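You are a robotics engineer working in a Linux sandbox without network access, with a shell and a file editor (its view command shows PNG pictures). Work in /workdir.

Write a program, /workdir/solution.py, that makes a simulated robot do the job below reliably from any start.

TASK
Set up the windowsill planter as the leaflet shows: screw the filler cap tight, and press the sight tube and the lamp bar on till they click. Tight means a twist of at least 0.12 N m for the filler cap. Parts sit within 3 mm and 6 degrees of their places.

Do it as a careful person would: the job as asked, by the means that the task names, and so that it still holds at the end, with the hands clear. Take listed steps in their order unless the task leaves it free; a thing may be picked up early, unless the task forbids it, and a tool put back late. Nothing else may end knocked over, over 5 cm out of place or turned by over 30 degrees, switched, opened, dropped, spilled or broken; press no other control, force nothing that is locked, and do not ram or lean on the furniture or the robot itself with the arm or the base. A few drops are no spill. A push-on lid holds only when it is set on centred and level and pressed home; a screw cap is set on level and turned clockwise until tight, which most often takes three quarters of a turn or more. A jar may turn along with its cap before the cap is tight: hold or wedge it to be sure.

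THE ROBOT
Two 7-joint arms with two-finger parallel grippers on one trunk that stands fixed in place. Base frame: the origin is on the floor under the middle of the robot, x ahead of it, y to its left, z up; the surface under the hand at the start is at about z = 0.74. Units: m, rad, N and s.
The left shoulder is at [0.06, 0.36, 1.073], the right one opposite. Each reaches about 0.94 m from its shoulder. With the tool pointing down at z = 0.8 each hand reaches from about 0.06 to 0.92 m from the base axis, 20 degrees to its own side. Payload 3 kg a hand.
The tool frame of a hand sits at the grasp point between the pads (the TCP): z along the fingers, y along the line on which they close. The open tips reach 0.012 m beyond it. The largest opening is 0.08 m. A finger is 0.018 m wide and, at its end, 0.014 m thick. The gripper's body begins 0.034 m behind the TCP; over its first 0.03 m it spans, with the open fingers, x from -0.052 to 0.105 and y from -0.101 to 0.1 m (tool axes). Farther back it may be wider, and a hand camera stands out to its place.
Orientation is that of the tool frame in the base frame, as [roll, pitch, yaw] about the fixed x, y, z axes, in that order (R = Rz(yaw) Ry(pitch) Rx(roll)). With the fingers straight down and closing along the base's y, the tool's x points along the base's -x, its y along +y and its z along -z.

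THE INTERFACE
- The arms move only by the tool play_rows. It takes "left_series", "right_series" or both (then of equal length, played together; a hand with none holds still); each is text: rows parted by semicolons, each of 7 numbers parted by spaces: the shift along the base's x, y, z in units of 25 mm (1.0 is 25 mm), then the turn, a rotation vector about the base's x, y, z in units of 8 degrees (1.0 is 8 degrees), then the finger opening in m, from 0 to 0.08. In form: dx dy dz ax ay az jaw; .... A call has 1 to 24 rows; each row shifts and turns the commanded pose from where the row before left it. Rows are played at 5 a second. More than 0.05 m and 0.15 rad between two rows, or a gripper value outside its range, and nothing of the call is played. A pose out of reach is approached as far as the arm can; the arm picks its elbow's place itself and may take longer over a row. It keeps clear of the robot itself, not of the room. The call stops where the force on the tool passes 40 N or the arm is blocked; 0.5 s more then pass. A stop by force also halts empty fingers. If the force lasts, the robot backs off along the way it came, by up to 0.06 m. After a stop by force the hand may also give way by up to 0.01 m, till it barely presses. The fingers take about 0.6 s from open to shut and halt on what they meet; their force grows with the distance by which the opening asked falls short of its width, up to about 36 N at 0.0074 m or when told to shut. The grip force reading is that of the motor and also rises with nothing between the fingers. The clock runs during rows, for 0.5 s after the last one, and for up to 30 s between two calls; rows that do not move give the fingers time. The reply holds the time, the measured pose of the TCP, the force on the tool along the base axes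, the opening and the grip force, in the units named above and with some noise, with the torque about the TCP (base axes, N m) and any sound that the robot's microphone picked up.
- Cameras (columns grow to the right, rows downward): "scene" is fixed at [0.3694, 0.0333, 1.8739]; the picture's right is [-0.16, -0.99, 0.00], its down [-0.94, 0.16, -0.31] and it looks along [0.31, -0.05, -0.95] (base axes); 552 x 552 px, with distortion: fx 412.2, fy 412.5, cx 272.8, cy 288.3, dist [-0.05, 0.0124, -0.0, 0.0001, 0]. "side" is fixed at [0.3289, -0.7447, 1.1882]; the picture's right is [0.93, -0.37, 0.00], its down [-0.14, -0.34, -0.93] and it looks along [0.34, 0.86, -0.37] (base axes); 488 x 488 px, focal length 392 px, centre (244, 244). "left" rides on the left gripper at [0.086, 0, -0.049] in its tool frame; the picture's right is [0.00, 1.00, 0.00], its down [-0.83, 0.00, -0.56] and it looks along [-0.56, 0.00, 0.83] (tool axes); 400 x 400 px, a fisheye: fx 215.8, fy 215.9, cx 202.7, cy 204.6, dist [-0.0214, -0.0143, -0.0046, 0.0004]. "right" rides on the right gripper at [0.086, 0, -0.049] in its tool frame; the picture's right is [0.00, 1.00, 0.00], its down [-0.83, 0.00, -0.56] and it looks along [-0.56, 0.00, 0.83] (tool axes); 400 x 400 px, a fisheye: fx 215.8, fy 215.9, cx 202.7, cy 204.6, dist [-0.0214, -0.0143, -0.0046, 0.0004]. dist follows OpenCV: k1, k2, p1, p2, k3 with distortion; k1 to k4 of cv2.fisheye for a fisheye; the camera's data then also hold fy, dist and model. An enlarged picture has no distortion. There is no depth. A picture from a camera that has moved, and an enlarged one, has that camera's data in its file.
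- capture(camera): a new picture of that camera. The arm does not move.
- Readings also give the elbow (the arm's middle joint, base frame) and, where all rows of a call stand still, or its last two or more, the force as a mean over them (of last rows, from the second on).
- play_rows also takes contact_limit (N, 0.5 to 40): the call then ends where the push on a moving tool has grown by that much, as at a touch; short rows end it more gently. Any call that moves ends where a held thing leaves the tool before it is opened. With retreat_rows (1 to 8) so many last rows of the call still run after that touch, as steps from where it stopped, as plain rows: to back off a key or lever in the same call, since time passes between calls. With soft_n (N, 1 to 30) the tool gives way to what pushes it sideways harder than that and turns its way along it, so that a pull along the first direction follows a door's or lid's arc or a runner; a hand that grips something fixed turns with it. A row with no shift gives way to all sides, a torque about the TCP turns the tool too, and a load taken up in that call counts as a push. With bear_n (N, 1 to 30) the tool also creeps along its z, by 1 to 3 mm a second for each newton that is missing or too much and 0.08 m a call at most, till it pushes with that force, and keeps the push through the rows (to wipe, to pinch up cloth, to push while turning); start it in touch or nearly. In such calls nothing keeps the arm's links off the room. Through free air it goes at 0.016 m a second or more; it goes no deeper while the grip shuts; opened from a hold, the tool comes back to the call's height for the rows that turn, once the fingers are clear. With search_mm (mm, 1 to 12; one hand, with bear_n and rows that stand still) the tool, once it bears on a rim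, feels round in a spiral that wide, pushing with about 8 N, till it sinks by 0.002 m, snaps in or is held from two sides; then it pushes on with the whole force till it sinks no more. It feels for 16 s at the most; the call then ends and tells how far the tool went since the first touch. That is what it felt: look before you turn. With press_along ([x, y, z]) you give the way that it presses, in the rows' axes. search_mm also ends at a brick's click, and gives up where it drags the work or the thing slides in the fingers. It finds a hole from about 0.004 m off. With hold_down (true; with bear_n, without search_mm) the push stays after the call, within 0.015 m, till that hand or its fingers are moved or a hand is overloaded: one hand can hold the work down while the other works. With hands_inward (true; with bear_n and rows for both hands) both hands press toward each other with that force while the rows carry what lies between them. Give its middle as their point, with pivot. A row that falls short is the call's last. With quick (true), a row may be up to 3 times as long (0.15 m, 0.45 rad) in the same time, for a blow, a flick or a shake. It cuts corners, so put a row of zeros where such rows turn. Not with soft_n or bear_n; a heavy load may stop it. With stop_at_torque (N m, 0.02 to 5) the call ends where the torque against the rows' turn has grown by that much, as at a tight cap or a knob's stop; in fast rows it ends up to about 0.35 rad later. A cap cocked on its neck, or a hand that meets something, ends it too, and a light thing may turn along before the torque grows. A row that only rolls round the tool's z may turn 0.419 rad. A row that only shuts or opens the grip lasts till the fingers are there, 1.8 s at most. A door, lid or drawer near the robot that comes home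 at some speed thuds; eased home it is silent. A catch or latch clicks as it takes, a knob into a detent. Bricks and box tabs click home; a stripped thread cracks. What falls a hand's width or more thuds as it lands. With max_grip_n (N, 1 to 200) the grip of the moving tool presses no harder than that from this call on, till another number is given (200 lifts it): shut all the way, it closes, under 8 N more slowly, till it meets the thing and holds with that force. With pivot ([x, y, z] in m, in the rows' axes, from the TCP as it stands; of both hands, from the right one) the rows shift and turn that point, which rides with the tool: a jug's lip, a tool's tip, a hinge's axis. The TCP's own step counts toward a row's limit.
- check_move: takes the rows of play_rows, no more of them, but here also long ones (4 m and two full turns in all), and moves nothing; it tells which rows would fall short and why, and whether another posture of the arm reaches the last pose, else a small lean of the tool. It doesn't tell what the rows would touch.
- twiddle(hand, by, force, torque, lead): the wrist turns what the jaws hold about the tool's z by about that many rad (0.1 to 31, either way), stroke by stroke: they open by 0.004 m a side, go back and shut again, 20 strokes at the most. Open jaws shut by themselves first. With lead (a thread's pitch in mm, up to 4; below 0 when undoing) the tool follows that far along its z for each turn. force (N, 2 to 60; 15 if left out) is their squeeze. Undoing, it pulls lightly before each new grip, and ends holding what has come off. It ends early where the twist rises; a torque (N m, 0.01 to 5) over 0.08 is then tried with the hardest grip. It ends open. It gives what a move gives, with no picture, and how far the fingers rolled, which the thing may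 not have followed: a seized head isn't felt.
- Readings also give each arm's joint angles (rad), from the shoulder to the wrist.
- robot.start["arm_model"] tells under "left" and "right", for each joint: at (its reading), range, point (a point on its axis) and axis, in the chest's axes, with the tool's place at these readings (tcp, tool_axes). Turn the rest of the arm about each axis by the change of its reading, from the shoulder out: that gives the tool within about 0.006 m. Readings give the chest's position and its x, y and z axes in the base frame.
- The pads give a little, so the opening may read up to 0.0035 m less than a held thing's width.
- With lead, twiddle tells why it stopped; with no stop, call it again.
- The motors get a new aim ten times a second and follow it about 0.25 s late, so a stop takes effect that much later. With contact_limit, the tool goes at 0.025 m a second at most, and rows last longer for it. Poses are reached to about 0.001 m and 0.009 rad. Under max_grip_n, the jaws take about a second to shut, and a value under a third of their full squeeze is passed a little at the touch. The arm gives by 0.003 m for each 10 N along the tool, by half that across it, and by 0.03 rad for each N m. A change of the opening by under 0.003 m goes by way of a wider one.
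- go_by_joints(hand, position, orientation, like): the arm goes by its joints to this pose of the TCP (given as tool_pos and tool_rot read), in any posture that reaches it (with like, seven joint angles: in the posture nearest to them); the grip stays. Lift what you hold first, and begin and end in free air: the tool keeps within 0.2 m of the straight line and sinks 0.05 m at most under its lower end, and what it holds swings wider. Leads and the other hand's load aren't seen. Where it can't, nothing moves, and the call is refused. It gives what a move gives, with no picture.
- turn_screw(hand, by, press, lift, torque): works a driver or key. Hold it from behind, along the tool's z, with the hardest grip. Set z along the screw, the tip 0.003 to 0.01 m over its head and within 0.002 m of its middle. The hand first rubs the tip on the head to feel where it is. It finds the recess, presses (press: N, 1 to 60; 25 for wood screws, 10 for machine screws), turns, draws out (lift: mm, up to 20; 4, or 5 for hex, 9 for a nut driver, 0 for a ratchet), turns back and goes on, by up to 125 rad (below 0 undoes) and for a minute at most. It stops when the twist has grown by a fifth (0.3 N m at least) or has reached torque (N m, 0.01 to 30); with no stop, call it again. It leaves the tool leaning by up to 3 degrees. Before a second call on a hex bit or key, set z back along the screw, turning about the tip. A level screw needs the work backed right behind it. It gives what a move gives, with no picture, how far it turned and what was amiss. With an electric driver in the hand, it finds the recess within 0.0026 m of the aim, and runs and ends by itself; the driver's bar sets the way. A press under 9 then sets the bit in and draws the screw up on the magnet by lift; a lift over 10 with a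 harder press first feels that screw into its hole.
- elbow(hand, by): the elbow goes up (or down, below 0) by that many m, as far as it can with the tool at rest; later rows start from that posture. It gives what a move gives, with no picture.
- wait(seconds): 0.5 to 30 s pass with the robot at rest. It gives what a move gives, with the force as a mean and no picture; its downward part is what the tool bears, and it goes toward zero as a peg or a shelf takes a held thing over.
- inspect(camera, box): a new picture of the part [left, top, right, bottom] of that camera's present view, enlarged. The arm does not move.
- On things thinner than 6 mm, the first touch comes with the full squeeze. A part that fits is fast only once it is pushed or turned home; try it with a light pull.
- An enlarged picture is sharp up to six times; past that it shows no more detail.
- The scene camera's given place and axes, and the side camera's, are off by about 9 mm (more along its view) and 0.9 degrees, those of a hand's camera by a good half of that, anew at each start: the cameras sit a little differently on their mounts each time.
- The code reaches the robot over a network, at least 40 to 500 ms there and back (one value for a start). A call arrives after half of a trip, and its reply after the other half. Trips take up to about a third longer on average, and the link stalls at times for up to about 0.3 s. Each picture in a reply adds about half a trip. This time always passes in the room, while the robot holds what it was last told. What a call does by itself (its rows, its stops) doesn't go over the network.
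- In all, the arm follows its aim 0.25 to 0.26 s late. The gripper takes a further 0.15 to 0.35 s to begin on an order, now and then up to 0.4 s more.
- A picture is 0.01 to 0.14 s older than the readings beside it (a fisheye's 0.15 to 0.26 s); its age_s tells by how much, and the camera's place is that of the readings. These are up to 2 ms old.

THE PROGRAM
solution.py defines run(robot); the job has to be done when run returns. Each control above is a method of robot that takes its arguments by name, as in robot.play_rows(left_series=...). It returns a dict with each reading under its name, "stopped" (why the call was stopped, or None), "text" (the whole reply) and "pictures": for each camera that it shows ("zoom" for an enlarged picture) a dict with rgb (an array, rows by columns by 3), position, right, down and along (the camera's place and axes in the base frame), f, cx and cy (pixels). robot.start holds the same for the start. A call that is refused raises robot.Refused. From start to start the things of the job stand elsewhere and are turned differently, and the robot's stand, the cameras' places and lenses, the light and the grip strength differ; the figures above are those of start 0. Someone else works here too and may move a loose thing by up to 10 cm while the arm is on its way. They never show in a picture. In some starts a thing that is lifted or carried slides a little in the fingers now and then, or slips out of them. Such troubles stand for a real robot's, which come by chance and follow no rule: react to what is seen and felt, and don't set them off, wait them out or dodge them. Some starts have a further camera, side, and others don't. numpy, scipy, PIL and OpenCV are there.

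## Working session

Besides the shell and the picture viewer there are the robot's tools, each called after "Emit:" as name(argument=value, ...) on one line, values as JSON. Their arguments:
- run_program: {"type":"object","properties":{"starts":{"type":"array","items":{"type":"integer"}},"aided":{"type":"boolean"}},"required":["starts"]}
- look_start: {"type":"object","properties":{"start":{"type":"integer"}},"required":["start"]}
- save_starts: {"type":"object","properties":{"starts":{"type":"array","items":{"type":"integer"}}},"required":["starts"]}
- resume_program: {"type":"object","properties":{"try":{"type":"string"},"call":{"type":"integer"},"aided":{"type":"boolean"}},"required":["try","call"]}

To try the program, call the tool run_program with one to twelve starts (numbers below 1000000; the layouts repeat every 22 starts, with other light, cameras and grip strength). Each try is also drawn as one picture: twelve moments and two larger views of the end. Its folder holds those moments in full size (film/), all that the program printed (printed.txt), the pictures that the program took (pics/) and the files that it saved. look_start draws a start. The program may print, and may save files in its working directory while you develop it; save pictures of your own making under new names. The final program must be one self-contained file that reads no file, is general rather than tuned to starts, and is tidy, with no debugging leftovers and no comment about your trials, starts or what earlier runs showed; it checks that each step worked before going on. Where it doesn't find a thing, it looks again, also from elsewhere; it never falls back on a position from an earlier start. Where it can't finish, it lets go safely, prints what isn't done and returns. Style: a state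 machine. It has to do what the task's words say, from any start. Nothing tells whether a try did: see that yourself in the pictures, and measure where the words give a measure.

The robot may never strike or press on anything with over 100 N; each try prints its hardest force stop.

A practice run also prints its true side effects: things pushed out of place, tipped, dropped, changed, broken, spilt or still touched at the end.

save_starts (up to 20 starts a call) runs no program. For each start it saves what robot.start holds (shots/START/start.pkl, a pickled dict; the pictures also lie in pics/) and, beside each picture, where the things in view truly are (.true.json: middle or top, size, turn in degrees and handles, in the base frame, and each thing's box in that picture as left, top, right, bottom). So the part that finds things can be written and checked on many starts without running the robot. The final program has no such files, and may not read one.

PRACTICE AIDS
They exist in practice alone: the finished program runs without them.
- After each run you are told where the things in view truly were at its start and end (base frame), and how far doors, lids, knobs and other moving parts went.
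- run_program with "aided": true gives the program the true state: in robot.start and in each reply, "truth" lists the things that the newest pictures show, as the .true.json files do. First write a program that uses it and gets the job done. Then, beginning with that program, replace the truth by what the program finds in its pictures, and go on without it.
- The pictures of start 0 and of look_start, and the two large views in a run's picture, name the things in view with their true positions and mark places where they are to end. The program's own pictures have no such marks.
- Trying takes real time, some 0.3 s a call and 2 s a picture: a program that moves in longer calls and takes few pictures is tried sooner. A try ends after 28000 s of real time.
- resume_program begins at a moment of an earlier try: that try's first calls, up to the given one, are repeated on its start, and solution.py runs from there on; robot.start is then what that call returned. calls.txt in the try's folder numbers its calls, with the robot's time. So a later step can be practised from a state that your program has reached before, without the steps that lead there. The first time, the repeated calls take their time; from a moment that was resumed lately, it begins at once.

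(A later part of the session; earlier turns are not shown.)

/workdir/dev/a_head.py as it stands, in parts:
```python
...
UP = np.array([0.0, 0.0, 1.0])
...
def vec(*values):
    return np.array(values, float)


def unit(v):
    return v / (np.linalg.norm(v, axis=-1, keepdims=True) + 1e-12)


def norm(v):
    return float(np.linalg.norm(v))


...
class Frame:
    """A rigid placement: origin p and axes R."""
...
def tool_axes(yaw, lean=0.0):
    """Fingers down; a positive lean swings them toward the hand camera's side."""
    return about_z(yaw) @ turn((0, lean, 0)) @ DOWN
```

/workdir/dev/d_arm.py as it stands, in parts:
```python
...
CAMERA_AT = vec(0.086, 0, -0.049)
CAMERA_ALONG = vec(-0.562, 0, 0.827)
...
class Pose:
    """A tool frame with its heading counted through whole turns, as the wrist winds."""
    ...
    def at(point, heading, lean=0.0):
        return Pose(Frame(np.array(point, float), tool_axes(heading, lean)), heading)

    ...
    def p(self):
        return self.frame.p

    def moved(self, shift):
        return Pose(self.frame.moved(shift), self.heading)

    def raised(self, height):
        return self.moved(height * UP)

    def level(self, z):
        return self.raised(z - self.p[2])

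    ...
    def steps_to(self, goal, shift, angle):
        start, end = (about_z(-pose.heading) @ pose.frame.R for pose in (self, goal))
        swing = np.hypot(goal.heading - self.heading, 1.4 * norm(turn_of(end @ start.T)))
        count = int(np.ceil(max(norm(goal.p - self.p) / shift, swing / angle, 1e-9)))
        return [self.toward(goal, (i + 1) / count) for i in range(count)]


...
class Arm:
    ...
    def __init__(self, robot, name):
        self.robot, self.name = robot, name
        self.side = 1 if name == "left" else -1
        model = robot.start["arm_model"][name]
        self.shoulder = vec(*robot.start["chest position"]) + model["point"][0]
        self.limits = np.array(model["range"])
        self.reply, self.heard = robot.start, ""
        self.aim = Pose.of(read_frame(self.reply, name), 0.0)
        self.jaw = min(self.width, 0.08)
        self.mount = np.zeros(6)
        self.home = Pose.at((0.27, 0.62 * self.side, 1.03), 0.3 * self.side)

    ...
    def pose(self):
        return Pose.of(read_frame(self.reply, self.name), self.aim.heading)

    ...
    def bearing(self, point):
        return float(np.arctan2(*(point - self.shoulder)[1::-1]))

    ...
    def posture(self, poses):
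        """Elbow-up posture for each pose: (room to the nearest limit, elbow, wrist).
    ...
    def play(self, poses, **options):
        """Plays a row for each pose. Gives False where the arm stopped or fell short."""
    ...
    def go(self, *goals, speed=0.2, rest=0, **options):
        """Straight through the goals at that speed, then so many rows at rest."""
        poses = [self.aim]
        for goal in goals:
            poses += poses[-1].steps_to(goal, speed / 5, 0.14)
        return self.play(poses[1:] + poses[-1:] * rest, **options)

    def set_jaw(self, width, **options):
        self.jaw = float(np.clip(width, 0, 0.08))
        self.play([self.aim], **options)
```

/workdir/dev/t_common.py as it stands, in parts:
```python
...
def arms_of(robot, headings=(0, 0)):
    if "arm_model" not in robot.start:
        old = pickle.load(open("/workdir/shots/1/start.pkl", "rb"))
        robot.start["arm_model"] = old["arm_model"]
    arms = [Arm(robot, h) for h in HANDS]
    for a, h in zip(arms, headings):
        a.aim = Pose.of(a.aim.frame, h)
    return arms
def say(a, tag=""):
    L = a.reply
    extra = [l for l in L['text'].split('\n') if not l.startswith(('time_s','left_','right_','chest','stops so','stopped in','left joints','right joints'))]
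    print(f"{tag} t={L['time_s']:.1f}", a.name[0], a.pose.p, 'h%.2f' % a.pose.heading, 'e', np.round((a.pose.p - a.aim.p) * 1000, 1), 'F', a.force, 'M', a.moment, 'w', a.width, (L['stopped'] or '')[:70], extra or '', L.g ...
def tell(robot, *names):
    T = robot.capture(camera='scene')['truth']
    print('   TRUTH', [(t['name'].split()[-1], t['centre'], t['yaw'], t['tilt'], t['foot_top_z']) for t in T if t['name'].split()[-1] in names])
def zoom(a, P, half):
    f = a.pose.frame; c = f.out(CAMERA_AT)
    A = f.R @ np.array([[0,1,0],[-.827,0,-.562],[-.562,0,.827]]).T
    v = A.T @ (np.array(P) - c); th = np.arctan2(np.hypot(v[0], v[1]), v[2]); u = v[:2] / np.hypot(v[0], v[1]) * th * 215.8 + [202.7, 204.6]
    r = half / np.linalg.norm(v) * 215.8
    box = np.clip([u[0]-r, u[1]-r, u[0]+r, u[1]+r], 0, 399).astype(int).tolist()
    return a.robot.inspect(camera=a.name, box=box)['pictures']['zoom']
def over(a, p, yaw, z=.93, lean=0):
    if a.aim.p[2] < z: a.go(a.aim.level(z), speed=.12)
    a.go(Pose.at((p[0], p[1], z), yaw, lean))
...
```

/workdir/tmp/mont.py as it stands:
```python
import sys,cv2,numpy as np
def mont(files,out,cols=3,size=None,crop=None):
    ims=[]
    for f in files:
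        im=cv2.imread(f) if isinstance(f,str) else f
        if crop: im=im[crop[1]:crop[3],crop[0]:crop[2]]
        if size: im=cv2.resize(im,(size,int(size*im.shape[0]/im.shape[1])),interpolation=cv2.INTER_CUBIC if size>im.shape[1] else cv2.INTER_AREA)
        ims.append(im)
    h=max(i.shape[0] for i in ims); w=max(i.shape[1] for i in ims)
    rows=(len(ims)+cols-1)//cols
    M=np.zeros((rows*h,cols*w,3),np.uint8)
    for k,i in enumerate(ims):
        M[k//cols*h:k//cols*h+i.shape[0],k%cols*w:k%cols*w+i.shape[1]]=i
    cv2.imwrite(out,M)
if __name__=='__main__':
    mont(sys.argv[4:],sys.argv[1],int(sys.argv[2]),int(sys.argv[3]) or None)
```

Emit:
resume_program(try="012_start8", call=124, aided=true)

```text
start 8: the program ran to its end; ended at 229 s after 24 calls; force stops 0; side effects: none; picture: runs/015_start8/film.png
truly, at the start (base frame, m): planter tank middle [0.657, 0.135, 0.77], turned -90.0 degrees; level float middle [0.673, 0.437, 0.784], turned 13.0 degrees; planter deck middle [0.656, 0.533, 0.756], turned 1.0 degrees; net pot middle [0.787, 0.271, 0.761], turned -172.0 degrees; seedling middle [0.419, -0.01, 0.774], turned -33.0 degrees; seedling dome middle [0.796, 0.047, 0.772], turned 87.0 degrees; net pot middle [0.489, 0.15, 0.761], turned 116.0 degrees; seedling middle [0.534, 0.017, 0.774], turned -164.0 degrees; seedling dome middle [0.392, -0.152, 0.772], turned -157.0 degrees; net pot middle [0.59, 0.384, 0.765], turned 13.0 degrees; seedling middle [0.849, -0.196, 0.774], turned 48.0 degrees; seedling dome middle [0.795, -0.099, 0.776], turned 167.0 degrees; lamp post middle [0.787, -0.22, 0.845], turned -90.0 degrees; sight tube middle [0.804, 0.117, 0.765], turned -67.0 degrees; filler cap middle [0.474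, 0.295, 0.748], turned -15.0 degrees; lamp bar middle [0.662, -0.246, 0.753], turned 0.0 degrees
truly, at the end (base frame, m): planter tank middle [0.659, 0.131, 0.77], turned -89.0 degrees; level float middle [0.636, 0.255, 0.785], turned -74.0 degrees; planter deck middle [0.646, 0.132, 0.807], turned -89.0 degrees; net pot middle [0.787, 0.271, 0.761], turned -172.0 degrees; seedling middle [0.419, -0.01, 0.774], turned -33.0 degrees; seedling dome middle [0.796, 0.047, 0.772], turned 87.0 degrees; net pot middle [0.489, 0.15, 0.761], turned 116.0 degrees; seedling middle [0.534, 0.017, 0.774], turned -164.0 degrees; seedling dome middle [0.392, -0.152, 0.772], turned -157.0 degrees; net pot middle [0.59, 0.384, 0.765], turned 13.0 degrees; seedling middle [0.849, -0.196, 0.774], turned 48.0 degrees; seedling dome middle [0.795, -0.099, 0.776], turned 167.0 degrees; lamp post middle [0.787, -0.22, 0.845], turned -90.0 degrees; sight tube middle [0.637, 0.256, 0.83], turned -157.0 degrees; filler cap middle [0.64, 0.008, 0.816], turned 15.0 degrees; lamp bar middle [0.662, -0.246, 0.753], turned 0.0 degrees
regrip t=192.7 l [0.6388 0.0118 0.8226] h1.00 e [0.6 0.3 0.8] F [ 0.3 -0.8  0. ] M [-0.04  0.01 -0.03] w 0.0347   -
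turn 1.91 t=198.1 l [0.6401 0.01   0.8216] h-0.90 e [ 1.9 -1.5  6. ] F [-5.1  0.5 20. ] M [-0.06  0.04  0.01] w 0.0346   -
turn 3.82 t=203.5 l [0.6397 0.0104 0.8209] h-2.81 e [ 1.5 -1.1  5.7] F [-4.1  2.3 19. ] M [0.15 0.14 0.01] w 0.0346   -
regrip t=213.9 l [0.6409 0.0116 0.8174] h1.01 e [ 1.2  1.1 -3.5] F [-0.5 -0.5  4. ] M [-0.02  0.03 -0.01] w 0.0349   -
turn 4.02 t=215.4 l [0.6431 0.0106 0.8172] h0.81 e [0. 0. 0.] F [0.7 0.9 2.3] M [-0.03  0.    0.04] w 0.0349 stopped in row 4 (left hand): the torque grew by the amount asked; the  -
rest t=217.0 l [0.6441 0.0099 0.8169] h0.80 e [ 1.  -0.7  6.3] F [-4.4  4.1 21. ] M [0.14 0.21 0.05] w 0.0349   -
['left_mean force: [-4.19, 3.24, 17.36]', 'right_mean force: [0.16, 0.15, -0.09]']
rest t=218.7 l [0.6441 0.0099 0.8169] h0.80 e [ 1.  -0.7  6.1] F [-4.1  1.4 20.5] M [0.13 0.29 0.06] w 0.0349   -
['left_mean force: [-3.88, 2.54, 19.74]', 'right_mean force: [-0.1, -0.1, -0.14]']
rest t=220.2 l [0.6442 0.0099 0.8169] h0.80 e [ 1.1 -0.7  6.2] F [-3.3  2.9 20.7] M [0.1  0.27 0.  ] w 0.0349   -
['left_mean force: [-3.69, 2.27, 20.24]', 'right_mean force: [0.3, 0.04, 0.12]']
   TRUTH [('tank', [0.659, 0.131, 0.77], -89.0, 0, [0.74, 0.801]), ('deck', [0.646, 0.131, 0.807], -89.0, 0, [0.795, 0.819]), ('cap', [0.642, 0.007, 0.816], 17.0, 0, [0.808, 0.824])]
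turn t=221.2 l [0.6442 0.0099 0.8169] h0.80 e [ 1.1 -0.7  6.3] F [-3.7  1.8 20.9] M [0.15 0.26 0.25] w 0.0349   -
turn t=222.0 l [0.6443 0.0097 0.8169] h0.80 e [ 1.2 -0.9  5.7] F [-3.1  1.2 19. ] M [0.11 0.23 0.3 ] w 0.0349   -
turn t=222.8 l [0.6444 0.0096 0.8169] h0.79 e [ 1.3 -1.   6.3] F [-3.4  1.1 21.1] M [0.15 0.24 0.32] w 0.0349   -
   TRUTH [('tank', [0.659, 0.131, 0.77], -89.0, 0, [0.74, 0.801]), ('deck', [0.647, 0.131, 0.807], -89.0, 0, [0.795, 0.819]), ('cap', [0.642, 0.007, 0.816], 16.0, 0, [0.808, 0.824])]
ease t=224.6 l [0.6434 0.0104 0.8173] h0.78 e [ 0.3 -0.2  0. ] F [-0.7  1.  -0.2] M [-0.03  0.01  0.06] w 0.0349   -
 t=225.8 l [0.6433 0.0104 0.8175] h0.78 e [ 0.2 -0.2  0.2] F [-0.2 -1.  -0.4] M [ 0.01  0.02 -0.01] w 0.0497   -
   TRUTH [('tank', [0.659, 0.131, 0.77], -89.0, 0, [0.74, 0.801]), ('deck', [0.646, 0.132, 0.807], -89.0, 0, [0.795, 0.819]), ('cap', [0.64, 0.008, 0.816], 15.0, 0, [0.808, 0.824])]
```

Emit:
resume_program(try="014_start8", call=208, aided=true)

```text
start 8: the program ran to its end; ended at 344 s after 28 calls; force stops 0; side effects: none; picture: runs/016_start8/film.png
truly, at the start (base frame, m): planter tank middle [0.657, 0.135, 0.77], turned -90.0 degrees; level float middle [0.673, 0.437, 0.784], turned 13.0 degrees; planter deck middle [0.656, 0.533, 0.756], turned 1.0 degrees; net pot middle [0.787, 0.271, 0.761], turned -172.0 degrees; seedling middle [0.419, -0.01, 0.774], turned -33.0 degrees; seedling dome middle [0.796, 0.047, 0.772], turned 87.0 degrees; net pot middle [0.489, 0.15, 0.761], turned 116.0 degrees; seedling middle [0.534, 0.017, 0.774], turned -164.0 degrees; seedling dome middle [0.392, -0.152, 0.772], turned -157.0 degrees; net pot middle [0.59, 0.384, 0.765], turned 13.0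 degrees; seedling middle [0.849, -0.196, 0.774], turned 48.0 degrees; seedling dome middle [0.795, -0.099, 0.776], turned 167.0 degrees; lamp post middle [0.787, -0.22, 0.845], turned -90.0 degrees; sight tube middle [0.804, 0.117, 0.765], turned -67.0 degrees; filler cap middle [0.474, 0.295, 0.748], turned -15.0 degrees; lamp bar middle [0.662, -0.246, 0.753], turned 0.0 degrees
truly, at the end (base frame, m): planter tank middle [0.66, 0.135, 0.77], turned -90.0 degrees; level float middle [0.638, 0.259, 0.785], turned -76.0 degrees; planter deck middle [0.648, 0.135, 0.807], turned -90.0 degrees; net pot middle [0.787, 0.271, 0.761], turned -172.0 degrees; seedling middle [0.419, -0.01, 0.774], turned -33.0 degrees; seedling dome middle [0.796, 0.047, 0.772], turned 87.0 degrees; net pot middle [0.64, 0.134, 0.794], turned 114.0 degrees; seedling middle [0.64, 0.132, 0.81], turned -166.0 degrees; seedling dome middle [0.641, 0.133, 0.837], turned -157.0 degrees; net pot middle [0.59, 0.384, 0.765], turned 13.0 degrees; seedling middle [0.849, -0.196, 0.774], turned 48.0 degrees; seedling dome middle [0.795, -0.099, 0.776], turned 167.0 degrees; lamp post middle [0.718, 0.135, 0.847], turned -90.0 degrees; sight tube middle [0.64, 0.259, 0.83], turned -158.0 degrees; filler cap middle [0.64, 0.011, 0.817], turned -156.0 degrees; lamp bar middle [0.673, 0.135, 0.943], turned -90.0 degrees
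9] M [-0.01 -0.06 -0.01] w 0.0219   -
bar t=320.0 r [0.7197 0.1357 0.9593] h3.14 e [ 0.2  0.7 -1.2] F [1.1 0.5 0. ] M [ 0.   -0.06  0.  ] w 0.0219   -
bar t=321.2 r [0.7189 0.136  0.9572] h3.14 e [-0.6  1.  -1.8] F [-0.5 -0.1 -0.2] M [-0.02 -0.07 -0.02] w 0.0219   -
bar t=322.4 r [0.719  0.1359 0.956 ] h3.14 e [-0.5  0.9 -1.5] F [0.7 0.4 0.3] M [ 0.02  0.   -0.03] w 0.0219   -
bar t=323.6 r [0.7191 0.1361 0.9549] h3.14 e [-0.4  1.1 -1.1] F [ 1.1  0.6 -1. ] M [ 0.02 -0.03 -0.01] w 0.0219   -
bar t=324.8 r [0.7192 0.1359 0.9531] h3.14 e [-0.3  0.9 -1.4] F [-0.2  0.6 -0.7] M [ 0.   -0.08 -0.04] w 0.0219   -
bar t=326.0 r [0.7192 0.1361 0.952 ] h3.14 e [-0.3  1.1 -1. ] F [0.  0.3 0.6] M [ 0.01 -0.04  0.  ] w 0.0219   -
bar t=327.2 r [0.7189 0.1358 0.9512] h3.14 e [-0.6  0.8 -0.3] F [-0.5 -0.5  1.6] M [-0.07  0.04  0.  ] w 0.0219   -
bar t=328.4 r [0.7191 0.1356 0.9504] h3.14 e [-0.4  0.6  0.4] F [-1.4 -0.5  2.5] M [-0.11  0.15 -0.01] w 0.0219  ['heard: snap'] snap
bar t=329.6 r [0.7191 0.1356 0.9503] h3.14 e [-0.4  0.6  1.8] F [-1.4 -1.9  6.3] M [-0.25  0.22  0.04] w 0.0219   -
bar t=330.8 r [0.7187 0.1356 0.9503] h3.14 e [-0.8  0.6  3.3] F [-1.7 -1.4  6.5] M [-0.16  0.11 -0.02] w 0.0219   -
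bar t=332.0 r [0.7189 0.1356 0.9501] h3.14 e [-0.6  0.6  4.6] F [-0.8 -1.5  9. ] M [-0.17  0.13  0.02] w 0.0219   -
bar t=333.2 r [0.7192 0.1357 0.95  ] h3.14 e [-0.3  0.7  6. ] F [-1.4 -1.9 11.9] M [-0.29  0.32 -0.02] w 0.0219   -
bar t=334.4 r [0.719  0.1358 0.9499] h3.14 e [-0.5  0.8  7.4] F [-1.6 -1.6 12.3] M [-0.32  0.2  -0.02] w 0.0219   -
   TRUTH [('tank', [0.661, 0.135, 0.771], -90.0, 1, [0.739, 0.803]), ('post', [0.72, 0.136, 0.846], -90.0, 0, [0.744, 0.948]), ('bar', [0.678, 0.136, 0.944], -90.0, 0, [0.934, 0.953])]
 t=335.8 r [0.7189 0.1358 0.9502] h3.14 e [-0.6  0.8  4. ] F [-1.1 -0.8  8.2] M [-0.09  0.08  0.03] w 0.0219   -
pull t=336.9 r [0.7188 0.1359 0.9502] h3.14 e [-0.7  0.9  3. ] F [-0.3 -1.5  5.8] M [-0.13  0.12 -0.01] w 0.0219   -
pull t=338.1 r [0.7193 0.1359 0.9502] h3.14 e [-0.2  0.9  2. ] F [-0.9  0.   5.3] M [-0.11  0.09  0.03] w 0.0219   -
pull t=339.4 r [0.7189 0.1359 0.9503] h3.14 e [-0.6  0.9  1.1] F [-0.5  0.   2.5] M [-0.14  0.06  0.01] w 0.0219   -
 t=340.6 r [0.719  0.1359 0.9502] h3.14 e [-0.5  0.9  4. ] F [-1.5 -1.1  8.6] M [-0.35  0.21  0.  ] w 0.0219   -
   TRUTH [('tank', [0.66, 0.135, 0.77], -90.0, 0, [0.74, 0.801]), ('post', [0.718, 0.135, 0.847], -90.0, 1, [0.745, 0.948]), ('bar', [0.673, 0.135, 0.943], -90.0, 1, [0.933, 0.953])]
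```

```bash
cd /workdir && cat runs/015_start8/printed.txt | cut -c1-240; cat runs/016_start8/printed.txt | cut -c1-240; python tmp/mont.py tmp/m1.png 3 0 $(ls runs/014_start8/pics/*zoom.png | tail -4) $(ls runs/016_start8/pics/*zoom.png | tail -2)
```

```text
regrip t=192.7 l [0.6388 0.0118 0.8226] h1.00 e [0.6 0.3 0.8] F [ 0.3 -0.8  0. ] M [-0.04  0.01 -0.03] w 0.0347   -
turn 1.91 t=198.1 l [0.6401 0.01   0.8216] h-0.90 e [ 1.9 -1.5  6. ] F [-5.1  0.5 20. ] M [-0.06  0.04  0.01] w 0.0346   -
turn 3.82 t=203.5 l [0.6397 0.0104 0.8209] h-2.81 e [ 1.5 -1.1  5.7] F [-4.1  2.3 19. ] M [0.15 0.14 0.01] w 0.0346   -
regrip t=213.9 l [0.6409 0.0116 0.8174] h1.01 e [ 1.2  1.1 -3.5] F [-0.5 -0.5  4. ] M [-0.02  0.03 -0.01] w 0.0349   -
turn 4.02 t=215.4 l [0.6431 0.0106 0.8172] h0.81 e [0. 0. 0.] F [0.7 0.9 2.3] M [-0.03  0.    0.04] w 0.0349 stopped in row 4 (left hand): the torque grew by the amount asked; the  -
rest t=217.0 l [0.6441 0.0099 0.8169] h0.80 e [ 1.  -0.7  6.3] F [-4.4  4.1 21. ] M [0.14 0.21 0.05] w 0.0349   -
['left_mean force: [-4.19, 3.24, 17.36]', 'right_mean force: [0.16, 0.15, -0.09]']
rest t=218.7 l [0.6441 0.0099 0.8169] h0.80 e [ 1.  -0.7  6.1] F [-4.1  1.4 20.5] M [0.13 0.29 0.06] w 0.0349   -
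['left_mean force: [-3.88, 2.54, 19.74]', 'right_mean force: [-0.1, -0.1, -0.14]']
rest t=220.2 l [0.6442 0.0099 0.8169] h0.80 e [ 1.1 -0.7  6.2] F [-3.3  2.9 20.7] M [0.1  0.27 0.  ] w 0.0349   -
['left_mean force: [-3.69, 2.27, 20.24]', 'right_mean force: [0.3, 0.04, 0.12]']
   TRUTH [('tank', [0.659, 0.131, 0.77], -89.0, 0, [0.74, 0.801]), ('deck', [0.646, 0.131, 0.807], -89.0, 0, [0.795, 0.819]), ('cap', [0.642, 0.007, 0.816], 17.0, 0, [0.808, 0.824])]
turn t=221.2 l [0.6442 0.0099 0.8169] h0.80 e [ 1.1 -0.7  6.3] F [-3.7  1.8 20.9] M [0.15 0.26 0.25] w 0.0349   -
turn t=222.0 l [0.6443 0.0097 0.8169] h0.80 e [ 1.2 -0.9  5.7] F [-3.1  1.2 19. ] M [0.11 0.23 0.3 ] w 0.0349   -
turn t=222.8 l [0.6444 0.0096 0.8169] h0.79 e [ 1.3 -1.   6.3] F [-3.4  1.1 21.1] M [0.15 0.24 0.32] w 0.0349   -
   TRUTH [('tank', [0.659, 0.131, 0.77], -89.0, 0, [0.74, 0.801]), ('deck', [0.647, 0.131, 0.807], -89.0, 0, [0.795, 0.819]), ('cap', [0.642, 0.007, 0.816], 16.0, 0, [0.808, 0.824])]
ease t=224.6 l [0.6434 0.0104 0.8173] h0.78 e [ 0.3 -0.2  0. ] F [-0.7  1.  -0.2] M [-0.03  0.01  0.06] w 0.0349   -
 t=225.8 l [0.6433 0.0104 0.8175] h0.78 e [ 0.2 -0.2  0.2] F [-0.2 -1.  -0.4] M [ 0.01  0.02 -0.01] w 0.0497   -
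   TRUTH [('tank', [0.659, 0.131, 0.77], -89.0, 0, [0.74, 0.801]), ('deck', [0.646, 0.132, 0.807], -89.0, 0, [0.795, 0.819]), ('cap', [0.64, 0.008, 0.816], 15.0, 0, [0.808, 0.824])]
 t=315.0 r [0.7194 0.1357 0.9651] h3.14 e [-0.1  0.7 -1.4] F [ 0.1  0.2 -0.6] M [-0.03 -0.05  0.03] w 0.0219   -
bar t=316.4 r [0.7192 0.1356 0.9638] h3.14 e [-0.3  0.6 -1.2] F [ 0.3 -0.1 -0.9] M [-0.02 -0.03  0.02] w 0.0219   -
bar t=317.6 r [0.7195 0.1357 0.9621] h3.14 e [ 0.   0.7 -1.4] F [-0.3  0.3 -1.5] M [ 0.   -0.09  0.  ] w 0.0219   -
bar t=318.8 r [0.7193 0.1357 0.9604] h3.14 e [-0.2  0.7 -1.6] F [ 0.2 -0.3 -0.9] M [-0.01 -0.06 -0.01] w 0.0219   -
bar t=320.0 r [0.7197 0.1357 0.9593] h3.14 e [ 0.2  0.7 -1.2] F [1.1 0.5 0. ] M [ 0.   -0.06  0.  ] w 0.0219   -
bar t=321.2 r [0.7189 0.136  0.9572] h3.14 e [-0.6  1.  -1.8] F [-0.5 -0.1 -0.2] M [-0.02 -0.07 -0.02] w 0.0219   -
bar t=322.4 r [0.719  0.1359 0.956 ] h3.14 e [-0.5  0.9 -1.5] F [0.7 0.4 0.3] M [ 0.02  0.   -0.03] w 0.0219   -
bar t=323.6 r [0.7191 0.1361 0.9549] h3.14 e [-0.4  1.1 -1.1] F [ 1.1  0.6 -1. ] M [ 0.02 -0.03 -0.01] w 0.0219   -
bar t=324.8 r [0.7192 0.1359 0.9531] h3.14 e [-0.3  0.9 -1.4] F [-0.2  0.6 -0.7] M [ 0.   -0.08 -0.04] w 0.0219   -
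bar t=326.0 r [0.7192 0.1361 0.952 ] h3.14 e [-0.3  1.1 -1. ] F [0.  0.3 0.6] M [ 0.01 -0.04  0.  ] w 0.0219   -
bar t=327.2 r [0.7189 0.1358 0.9512] h3.14 e [-0.6  0.8 -0.3] F [-0.5 -0.5  1.6] M [-0.07  0.04  0.  ] w 0.0219   -
bar t=328.4 r [0.7191 0.1356 0.9504] h3.14 e [-0.4  0.6  0.4] F [-1.4 -0.5  2.5] M [-0.11  0.15 -0.01] w 0.0219  ['heard: snap'] snap
bar t=329.6 r [0.7191 0.1356 0.9503] h3.14 e [-0.4  0.6  1.8] F [-1.4 -1.9  6.3] M [-0.25  0.22  0.04] w 0.0219   -
bar t=330.8 r [0.7187 0.1356 0.9503] h3.14 e [-0.8  0.6  3.3] F [-1.7 -1.4  6.5] M [-0.16  0.11 -0.02] w 0.0219   -
bar t=332.0 r [0.7189 0.1356 0.9501] h3.14 e [-0.6  0.6  4.6] F [-0.8 -1.5  9. ] M [-0.17  0.13  0.02] w 0.0219   -
bar t=333.2 r [0.7192 0.1357 0.95  ] h3.14 e [-0.3  0.7  6. ] F [-1.4 -1.9 11.9] M [-0.29  0.32 -0.02] w 0.0219   -
bar t=334.4 r [0.719  0.1358 0.9499] h3.14 e [-0.5  0.8  7.4] F [-1.6 -1.6 12.3] M [-0.32  0.2  -0.02] w 0.0219   -
   TRUTH [('tank', [0.661, 0.135, 0.771], -90.0, 1, [0.739, 0.803]), ('post', [0.72, 0.136, 0.846], -90.0, 0, [0.744, 0.948]), ('bar', [0.678, 0.136, 0.944], -90.0, 0, [0.934, 0.953])]
 t=335.8 r [0.7189 0.1358 0.9502] h3.14 e [-0.6  0.8  4. ] F [-1.1 -0.8  8.2] M [-0.09  0.08  0.03] w 0.0219   -
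pull t=336.9 r [0.7188 0.1359 0.9502] h3.14 e [-0.7  0.9  3. ] F [-0.3 -1.5  5.8] M [-0.13  0.12 -0.01] w 0.0219   -
pull t=338.1 r [0.7193 0.1359 0.9502] h3.14 e [-0.2  0.9  2. ] F [-0.9  0.   5.3] M [-0.11  0.09  0.03] w 0.0219   -
pull t=339.4 r [0.7189 0.1359 0.9503] h3.14 e [-0.6  0.9  1.1] F [-0.5  0.   2.5] M [-0.14  0.06  0.01] w 0.0219   -
 t=340.6 r [0.719  0.1359 0.9502] h3.14 e [-0.5  0.9  4. ] F [-1.5 -1.1  8.6] M [-0.35  0.21  0.  ] w 0.0219   -
   TRUTH [('tank', [0.66, 0.135, 0.77], -90.0, 0, [0.74, 0.801]), ('post', [0.718, 0.135, 0.847], -90.0, 1, [0.745, 0.948]), ('bar', [0.673, 0.135, 0.943], -90.0, 1, [0.933, 0.953])]
```

View /workdir/tmp/m1.png

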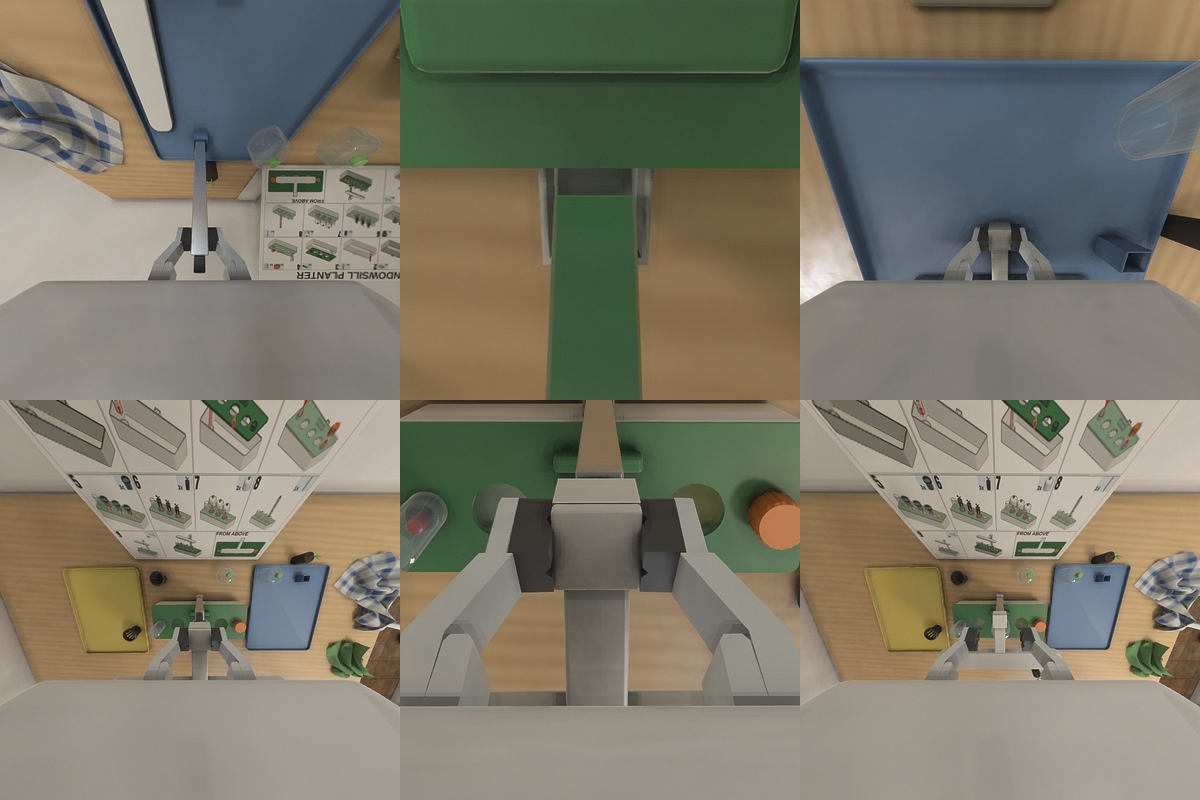

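```bash
cd /workdir && cat > /tmp/t1.py <<'E'
def run(robot):
    L, R = arms_of(robot, (-3.48, 0)); a = L; a.jaw = .05
    total = 0; c = vec(.6388, .0117, 0)
    top = lambda: max(.8086 - total * .0025 / 6.283, .805) + .016
    def settle(goal):
        for i in range(3):
            err = goal.p - a.pose.p
            if norm(err) < .0005: break
            a.go(a.aim.moved(err), speed=.02, rest=1)
    for stroke in range(4):
        a.set_jaw(.045); g = Pose.at(c + top() * UP, 1.0); a.go(g); settle(g); a.set_jaw(0); say(a, 'regrip')
        a.go(a.aim.raised(-.004), speed=.01); say(a, 'press')
        for i in range(3):
            h = a.aim.heading
            rate = .06
            ok = a.play(a.aim.steps_to(Pose.at(a.aim.p - UP * rate * 24 * .0025 / 6.283, h - rate * 23.9), 1, rate), stop_at_torque=.15); total += h - a.aim.heading; say(a, 'turn %.2f' % total)
            if not ok: break
        if not ok: break
        a.go(a.aim.raised(.004), speed=.01); say(a, 'ease')
    a.play([a.aim] * 3); say(a, 'rest')
    tell(robot, 'cap', 'deck', 'tank')
    for i in range(4):
        a.go(Pose.at(a.aim.p, a.aim.heading - .006)); say(a, 'creep')
    tell(robot, 'cap', 'deck', 'tank')
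    a.go(a.aim.raised(-.004), speed=.01); say(a, 'press')
    for i in range(6):
        a.go(Pose.at(a.aim.p, a.aim.heading - .006)); say(a, 'creep')
    tell(robot, 'cap', 'deck', 'tank')
    a.go(a.aim.raised(.008), speed=.01); say(a, 'ease')
    for i in range(4):
        a.go(Pose.at(a.aim.p, a.aim.heading - .01)); say(a, 'creep')
    tell(robot, 'cap', 'deck', 'tank')
    for i in range(6):
        a.go(Pose.at(a.aim.p, a.aim.heading + .01)); say(a, 'back')
    tell(robot, 'cap', 'deck', 'tank')
    a.set_jaw(.05); say(a); over(a, (.5, .2), 0);  tell(robot, 'cap', 'deck', 'tank')
E
cat dev/a_head.py dev/d_arm.py dev/t_common.py /tmp/t1.py > solution.py
```

```text
(no output)
```

Emit:
resume_program(try="012_start8", call=124, aided=true)

```text
start 8: the program ran to its end; ended at 290 s after 63 calls; force stops 0; side effects: none; picture: runs/017_start8/film.png
truly, at the start (base frame, m): planter tank middle [0.657, 0.135, 0.77], turned -90.0 degrees; level float middle [0.673, 0.437, 0.784], turned 13.0 degrees; planter deck middle [0.656, 0.533, 0.756], turned 1.0 degrees; net pot middle [0.787, 0.271, 0.761], turned -172.0 degrees; seedling middle [0.419, -0.01, 0.774], turned -33.0 degrees; seedling dome middle [0.796, 0.047, 0.772], turned 87.0 degrees; net pot middle [0.489, 0.15, 0.761], turned 116.0 degrees; seedling middle [0.534, 0.017, 0.774], turned -164.0 degrees; seedling dome middle [0.392, -0.152, 0.772], turned -157.0 degrees; net pot middle [0.59, 0.384, 0.765], turned 13.0 degrees; seedling middle [0.849, -0.196, 0.774], turned 48.0 degrees; seedling dome middle [0.795, -0.099, 0.776], turned 167.0 degrees; lamp post middle [0.787, -0.22, 0.845], turned -90.0 degrees; sight tube middle [0.804, 0.117, 0.765], turned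 -67.0 degrees; filler cap middle [0.474, 0.295, 0.748], turned -15.0 degrees; lamp bar middle [0.662, -0.246, 0.753], turned 0.0 degrees
truly, at the end (base frame, m): planter tank middle [0.659, 0.136, 0.77], turned -90.0 degrees; level float middle [0.636, 0.261, 0.785], turned -76.0 degrees; planter deck middle [0.646, 0.136, 0.807], turned -90.0 degrees; net pot middle [0.787, 0.271, 0.761], turned -172.0 degrees; seedling middle [0.419, -0.01, 0.774], turned -33.0 degrees; seedling dome middle [0.796, 0.047, 0.772], turned 87.0 degrees; net pot middle [0.489, 0.15, 0.761], turned 116.0 degrees; seedling middle [0.534, 0.017, 0.774], turned -164.0 degrees; seedling dome middle [0.392, -0.152, 0.772], turned -157.0 degrees; net pot middle [0.59, 0.384, 0.765], turned 13.0 degrees; seedling middle [0.849, -0.196, 0.774], turned 48.0 degrees; seedling dome middle [0.795, -0.099, 0.776], turned 167.0 degrees; lamp post middle [0.787, -0.22, 0.845], turned -90.0 degrees; sight tube middle [0.637, 0.26, 0.83], turned -157.0 degrees; filler cap middle [0.639, 0.012, 0.813], turned -10.0 degrees; lamp bar middle [0.662, -0.246, 0.753], turned 0.0 degrees
w 0.0337   -
creep t=273.5 l [0.64   0.0107 0.8203] h-0.41 e [ 0.5 -0.4  4. ] F [ 1.3 -0.9  7.4] M [0.09 0.12 0.18] w 0.0337   -
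creep t=274.3 l [0.64   0.0108 0.8203] h-0.42 e [ 0.5 -0.3  4. ] F [ 1.2 -0.7  6.9] M [0.08 0.11 0.18] w 0.0337   -
creep t=275.1 l [0.64   0.0108 0.8203] h-0.42 e [ 0.5 -0.3  4. ] F [ 1.3 -1.4  6.3] M [0.04 0.12 0.23] w 0.0337   -
   TRUTH [('tank', [0.659, 0.136, 0.77], -90.0, 0, [0.74, 0.801]), ('deck', [0.647, 0.135, 0.807], -90.0, 0, [0.795, 0.819]), ('cap', [0.64, 0.011, 0.813], -10.0, 0, [0.805, 0.821])]
ease t=276.9 l [0.6391 0.0111 0.8239] h-0.43 e [-0.4  0.  -0.4] F [-1.  -0.3 -1.9] M [-0.24  0.04  0.05] w 0.0337   -
creep t=277.7 l [0.6394 0.0109 0.824 ] h-0.44 e [-0.1 -0.2 -0.3] F [-1.  -0.1 -0.8] M [-0.23  0.04  0.09] w 0.0337   -
creep t=278.5 l [0.6397 0.0115 0.8242] h-0.45 e [ 0.2  0.4 -0.1] F [-0.8 -0.1 -1.2] M [-0.17 -0.04  0.07] w 0.0337   -
creep t=279.3 l [0.6395 0.0115 0.8238] h-0.45 e [ 0.   0.4 -0.5] F [-1.1 -0.9 -1.2] M [-0.05  0.01  0.2 ] w 0.0337   -
creep t=280.1 l [0.6395 0.0115 0.8244] h-0.47 e [0.  0.4 0.1] F [ 0.3 -0.1 -1.1] M [-0.04 -0.02  0.15] w 0.0337   -
   TRUTH [('tank', [0.663, 0.136, 0.77], -91.0, 0, [0.74, 0.801]), ('deck', [0.651, 0.135, 0.811], -92.0, 0, [0.798, 0.823]), ('cap', [0.64, 0.011, 0.817], -13.0, 0, [0.809, 0.825])]
back t=281.1 l [0.6396 0.0113 0.8234] h-0.46 e [ 0.1  0.2 -0.9] F [ 0.1  0.4 -2.1] M [-0.24 -0.01 -0.02] w 0.0337   -
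back t=282.0 l [0.6398 0.0111 0.8246] h-0.45 e [0.3 0.  0.3] F [ 0.5 -0.2 -1.8] M [-0.21  0.05  0.  ] w 0.0337   -
back t=282.8 l [0.64   0.0109 0.8236] h-0.45 e [ 0.5 -0.2 -0.7] F [ 0.1  0.5 -1.7] M [-0.12  0.01 -0.13] w 0.0337   -
back t=283.6 l [0.6403 0.011  0.8242] h-0.44 e [ 0.8 -0.1 -0.1] F [ 0.   0.5 -1.4] M [-0.07  0.01 -0.16] w 0.0337   -
back t=284.4 l [0.64   0.0106 0.8235] h-0.43 e [ 0.5 -0.5 -0.8] F [ 1.  -0.2 -1.7] M [-0.11  0.01 -0.1 ] w 0.0337   -
back t=285.2 l [0.6402 0.0118 0.8243] h-0.42 e [0.7 0.7 0. ] F [-0.4 -0.5 -2. ] M [-0.08  0.03 -0.17] w 0.0337   -
   TRUTH [('tank', [0.659, 0.136, 0.77], -90.0, 0, [0.74, 0.801]), ('deck', [0.647, 0.136, 0.81], -89.0, 0, [0.797, 0.823]), ('cap', [0.64, 0.012, 0.817], -10.0, 0, [0.809, 0.825])]
 t=286.5 l [0.6392 0.0115 0.8245] h-0.41 e [-0.3  0.4  0.2] F [-0.9 -0.4  0.5] M [ 0.    0.   -0.01] w 0.0495   -
   TRUTH [('tank', [0.659, 0.136, 0.77], -90.0, 0, [0.74, 0.801]), ('deck', [0.646, 0.136, 0.807], -90.0, 0, [0.795, 0.819]), ('cap', [0.639, 0.012, 0.813], -10.0, 0, [0.805, 0.821])]
```

```bash
cd /workdir && cat runs/017_start8/printed.txt | cut -c1-200
```

```text
regrip t=195.5 l [0.6387 0.0117 0.8251] h1.00 e [ 0.1  0.  -2.6] F [ 0.1 -0.3  0.1] M [-0.02  0.02 -0.04] w 0.0347   -
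press t=196.7 l [0.6388 0.0116 0.8251] h1.00 e [ 0.2 -0.1  1.4] F [-0.6  1.9  7. ] M [ 0.03  0.09 -0.02] w 0.0347   -
turn 1.43 t=202.1 l [0.6387 0.0113 0.8246] h-0.43 e [ 0.1 -0.4  1.5] F [-0.9 -0.7  6.4] M [0.06 0.1  0.03] w 0.0347   -
turn 2.87 t=207.5 l [0.6383 0.0109 0.824 ] h-1.86 e [-0.3 -0.8  1.4] F [0.1 0.  7.5] M [0.09 0.06 0.03] w 0.0347   -
turn 4.30 t=212.9 l [0.6385 0.0114 0.8233] h-3.30 e [-0.1 -0.3  1.3] F [-0.1 -1.5  4.4] M [0.04 0.02 0.01] w 0.0347   -
ease t=214.1 l [0.6381 0.0116 0.8249] h-3.29 e [-0.5 -0.1 -1.1] F [0.8 0.4 0.1] M [-0.03  0.01  0.01] w 0.0347   -
regrip t=225.4 l [0.6388 0.0118 0.8229] h1.01 e [-0.4  0.4 -1.2] F [-1.5 -0.7 -0.8] M [ 0.01 -0.01 -0.03] w 0.0343   -
press t=226.6 l [0.6391 0.0116 0.8228] h1.01 e [-0.1  0.2  2.7] F [-2.4  1.7  5.6] M [0.01 0.04 0.  ] w 0.0343   -
turn 5.74 t=232.0 l [0.6393 0.011  0.8223] h-0.43 e [ 0.1 -0.4  2.8] F [ 0.2 -1.7  4.7] M [0.01 0.08 0.04] w 0.0343   -
turn 7.17 t=237.4 l [0.639  0.0109 0.8219] h-1.86 e [-0.2 -0.5  3. ] F [-0.5 -0.3  5.3] M [ 0.07  0.07 -0.01] w 0.0343   -
turn 8.60 t=242.8 l [0.6392 0.0113 0.8214] h-3.29 e [-0.  -0.1  3. ] F [-0.7  1.4  5. ] M [ 0.    0.06 -0.01] w 0.0343   -
ease t=244.0 l [0.6393 0.0117 0.8227] h-3.29 e [0.1 0.3 0.3] F [ 0.2 -0.4  0.9] M [-0.15  0.04  0.01] w 0.0343   -
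regrip t=257.0 l [0.6392 0.0113 0.8208] h1.01 e [ 0.1 -0.5  2. ] F [ 0.1 -0.5  0.1] M [-0.01  0.    0.01] w 0.0337   -
press t=258.2 l [0.6396 0.0111 0.8208] h1.01 e [ 0.5 -0.7  6. ] F [-1.9  1.6  8.3] M [0.03 0.09 0.03] w 0.0337   -
turn 9.98 t=264.3 l [0.6395 0.0111 0.8203] h-0.38 e [0. 0. 0.] F [ 0.6 -0.1  0.1] M [ 0.    0.03 -0.03] w 0.0337 stopped in row 24 (left hand): the torque grew by the amount asked; th  -
rest t=265.6 l [0.6396 0.0111 0.8203] h-0.38 e [0.1 0.  0. ] F [-0.3  0.3  0.8] M [ 0.02  0.03 -0.07] w 0.0337   -
   TRUTH [('tank', [0.659, 0.136, 0.77], -90.0, 0, [0.74, 0.801]), ('deck', [0.646, 0.135, 0.807], -89.0, 0, [0.795, 0.819]), ('cap', [0.64, 0.011, 0.813], -7.0, 0, [0.805, 0.821])]
creep t=266.5 l [0.6396 0.0111 0.8203] h-0.38 e [0.1 0.  0. ] F [ 0.2  0.8 -0.1] M [ 0.05  0.01 -0.05] w 0.0337   -
creep t=267.3 l [0.6395 0.0111 0.8203] h-0.38 e [0. 0. 0.] F [-0.1 -1.   1. ] M [-0.01  0.    0.05] w 0.0337   -
creep t=268.1 l [0.6394 0.0111 0.8203] h-0.39 e [-0.1  0.   0. ] F [-0.7 -0.2 -0.5] M [-0.01  0.04  0.13] w 0.0337   -
creep t=268.9 l [0.6394 0.0111 0.8203] h-0.39 e [-0.1  0.   0. ] F [-0.1  0.1  0.5] M [ 0.01 -0.01  0.18] w 0.0337   -
   TRUTH [('tank', [0.659, 0.136, 0.77], -90.0, 0, [0.74, 0.801]), ('deck', [0.647, 0.135, 0.807], -90.0, 0, [0.795, 0.819]), ('cap', [0.639, 0.011, 0.813], -8.0, 0, [0.805, 0.821])]
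press t=270.3 l [0.6396 0.011  0.8203] h-0.39 e [ 0.1 -0.1  4. ] F [-1.8  1.3  7.5] M [0.01 0.07 0.19] w 0.0337   -
creep t=271.1 l [0.6397 0.0109 0.8203] h-0.39 e [ 0.2 -0.2  4. ] F [-2.4  1.7  7.8] M [0.04 0.09 0.18] w 0.0337   -
creep t=271.9 l [0.6397 0.0109 0.8204] h-0.40 e [ 0.2 -0.2  4.1] F [-2.3 -0.5  6.6] M [0.04 0.06 0.19] w 0.0337   -
creep t=272.7 l [0.6401 0.0107 0.8203] h-0.41 e [ 0.6 -0.4  4. ] F [-1.6  1.7  6.1] M [0.07 0.08 0.2 ] w 0.0337   -
creep t=273.5 l [0.64   0.0107 0.8203] h-0.41 e [ 0.5 -0.4  4. ] F [ 1.3 -0.9  7.4] M [0.09 0.12 0.18] w 0.0337   -
creep t=274.3 l [0.64   0.0108 0.8203] h-0.42 e [ 0.5 -0.3  4. ] F [ 1.2 -0.7  6.9] M [0.08 0.11 0.18] w 0.0337   -
creep t=275.1 l [0.64   0.0108 0.8203] h-0.42 e [ 0.5 -0.3  4. ] F [ 1.3 -1.4  6.3] M [0.04 0.12 0.23] w 0.0337   -
   TRUTH [('tank', [0.659, 0.136, 0.77], -90.0, 0, [0.74, 0.801]), ('deck', [0.647, 0.135, 0.807], -90.0, 0, [0.795, 0.819]), ('cap', [0.64, 0.011, 0.813], -10.0, 0, [0.805, 0.821])]
ease t=276.9 l [0.6391 0.0111 0.8239] h-0.43 e [-0.4  0.  -0.4] F [-1.  -0.3 -1.9] M [-0.24  0.04  0.05] w 0.0337   -
creep t=277.7 l [0.6394 0.0109 0.824 ] h-0.44 e [-0.1 -0.2 -0.3] F [-1.  -0.1 -0.8] M [-0.23  0.04  0.09] w 0.0337   -
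creep t=278.5 l [0.6397 0.0115 0.8242] h-0.45 e [ 0.2  0.4 -0.1] F [-0.8 -0.1 -1.2] M [-0.17 -0.04  0.07] w 0.0337   -
creep t=279.3 l [0.6395 0.0115 0.8238] h-0.45 e [ 0.   0.4 -0.5] F [-1.1 -0.9 -1.2] M [-0.05  0.01  0.2 ] w 0.0337   -
creep t=280.1 l [0.6395 0.0115 0.8244] h-0.47 e [0.  0.4 0.1] F [ 0.3 -0.1 -1.1] M [-0.04 -0.02  0.15] w 0.0337   -
   TRUTH [('tank', [0.663, 0.136, 0.77], -91.0, 0, [0.74, 0.801]), ('deck', [0.651, 0.135, 0.811], -92.0, 0, [0.798, 0.823]), ('cap', [0.64, 0.011, 0.817], -13.0, 0, [0.809, 0.825])]
back t=281.1 l [0.6396 0.0113 0.8234] h-0.46 e [ 0.1  0.2 -0.9] F [ 0.1  0.4 -2.1] M [-0.24 -0.01 -0.02] w 0.0337   -
back t=282.0 l [0.6398 0.0111 0.8246] h-0.45 e [0.3 0.  0.3] F [ 0.5 -0.2 -1.8] M [-0.21  0.05  0.  ] w 0.0337   -
back t=282.8 l [0.64   0.0109 0.8236] h-0.45 e [ 0.5 -0.2 -0.7] F [ 0.1  0.5 -1.7] M [-0.12  0.01 -0.13] w 0.0337   -
back t=283.6 l [0.6403 0.011  0.8242] h-0.44 e [ 0.8 -0.1 -0.1] F [ 0.   0.5 -1.4] M [-0.07  0.01 -0.16] w 0.0337   -
back t=284.4 l [0.64   0.0106 0.8235] h-0.43 e [ 0.5 -0.5 -0.8] F [ 1.  -0.2 -1.7] M [-0.11  0.01 -0.1 ] w 0.0337   -
back t=285.2 l [0.6402 0.0118 0.8243] h-0.42 e [0.7 0.7 0. ] F [-0.4 -0.5 -2. ] M [-0.08  0.03 -0.17] w 0.0337   -
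   TRUTH [('tank', [0.659, 0.136, 0.77], -90.0, 0, [0.74, 0.801]), ('deck', [0.647, 0.136, 0.81], -89.0, 0, [0.797, 0.823]), ('cap', [0.64, 0.012, 0.817], -10.0, 0, [0.809, 0.825])]
 t=286.5 l [0.6392 0.0115 0.8245] h-0.41 e [-0.3  0.4  0.2] F [-0.9 -0.4  0.5] M [ 0.    0.   -0.01] w 0.0495   -
   TRUTH [('tank', [0.659, 0.136, 0.77], -90.0, 0, [0.74, 0.801]), ('deck', [0.646, 0.136, 0.807], -90.0, 0, [0.795, 0.819]), ('cap', [0.639, 0.012, 0.813], -10.0, 0, [0.805, 0.821])]
```

```bash
cd /workdir && sed -i 's/self.home = Pose.at((0.27, 0.62 \* self.side, 1.03), 0.3 \* self.side)/self.home = Pose.at((0.29, 0.57 * self.side, 1.05), 0.3 * self.side)/' dev/d_arm.py && cat > /tmp/t1.py <<'E'
def run(robot):
    L, R = arms_of(robot); D = []
    keep = lambda tag, pic, **k: D.append(dict(tag=tag, pic={n: v for n, v in pic.items() if n != 'rgb'}, jpg=cv2.imencode('.png', pic['rgb'])[1], **k))
    for a in (L, R):
        a.go(a.aim.level(max(a.aim.p[2], 1.0)), a.home); say(a)
    r = robot.capture(camera='scene'); pic = r['pictures']['scene']; T = r['truth']; keep('scene', pic, truth=T)
    A = np.array([pic['right'], pic['down'], pic['along']]).T
    def px(P):
        v = (np.array(P) - pic['position']) @ A; u = v[..., :2] / v[..., 2:]; q = (u * u).sum(-1, keepdims=True); k = pic.get('dist') or [0] * 5
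        return u * (1 + k[0] * q + k[1] * q * q) * pic['f'] + (pic['cx'], pic['cy'])
    H, W = pic['rgb'].shape[:2]
    for x in (.47, .87):
        for y in (-.36, .08, .52):
            u = px([(x + i * .21, y + j * .23, .76) for i in (-1, 1) for j in (-1, 1)])
            lo, hi = u.min(0), u.max(0); s = min((hi - lo).max(), W); lo = np.clip((lo + hi - s) / 2, 0, W - s)
            keep('tile', robot.inspect(camera='scene', box=[int(v) for v in (*lo, *(lo + s))])['pictures']['zoom'])
    tank = [t for t in T if t['name'] == 'planter tank'][0]
    def look(a, P, z, heading, lean):
        # camera straight over P when lean = -0.597, else aimed at P
        Rm = tool_axes(heading, lean); al = Rm @ CAMERA_ALONG
        c = vec(*P) + al * (z - P[2]) / al[2]
        return Pose(Frame(c - Rm @ CAMERA_AT, Rm), heading)
    for a in (L, R):
        P = vec(*tank['centre'])
        for dh, lean, z in ((0, 0, 1.06), (np.pi / 2, 0, 1.06), (-np.pi / 2, 0, 1.06), (0, -.3, 1.08), (-a.side * np.pi, .1, 1.08)):
            g = look(a, P, z, a.bearing(P) + dh, lean)
            while a.posture([g])[0][0] < .01 or g.p[0] > .74: g = g.moved(.02 * unit((a.shoulder - g.p) * (1, 1, 0)))
            a.go(g, rest=3); say(a, 'cal'); r = robot.capture(camera=a.name); keep('cal', r['pictures'][a.name], hand=a.name, tool=(a.pose.p, a.pose.frame.R), width=a.width)
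        post = vec(*[t for t in T if t['name'] == 'lamp post'][0]['centre'])
        for t in T:
            P = vec(*t['centre'])
            if (P[1] > .03) != (a is L) or 'tank' in t['name'] or 'tray' in t['name']: continue
            for k, (dh, z) in enumerate(((0, 1.04), (-a.side * np.pi / 2, .94))):
                g = look(a, P, z + (.08 if 'post' in t['name'] else 0), a.bearing(P) + dh, 0)
                while a.posture([g])[0][0] < .01 or g.p[0] > post[0] - .04: g = g.moved(.02 * unit((a.shoulder - g.p) * (1, 1, 0)))
                if norm((g.p - post)[:2]) < .19: g = g.level(max(g.p[2], .99))
                a.go(a.aim.level(max(a.aim.p[2], .99)), g.level(max(g.p[2], .99)), g, rest=3)
                if a.reply['stopped']: say(a, 'STOP')
                info = dict(hand=a.name, tool=(a.pose.p, a.pose.frame.R), width=a.width, thing=t, k=k)
                if k == 0:
                    r = robot.capture(camera=a.name); keep('wide', r['pictures'][a.name], truth=r['truth'], **info)
                keep('zoom', zoom(a, P, max(t['size']) * .5 + .025), **info)
        a.go(a.aim.level(max(a.aim.p[2], 1.0)), a.home)
    r = robot.capture(camera='scene'); keep('scene', r['pictures']['scene'], truth=r['truth'])
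    pickle.dump(D, open('data.pkl', 'wb'))
E
cat dev/a_head.py dev/d_arm.py dev/t_common.py /tmp/t1.py > solution.py
```

```text
(no output)
```

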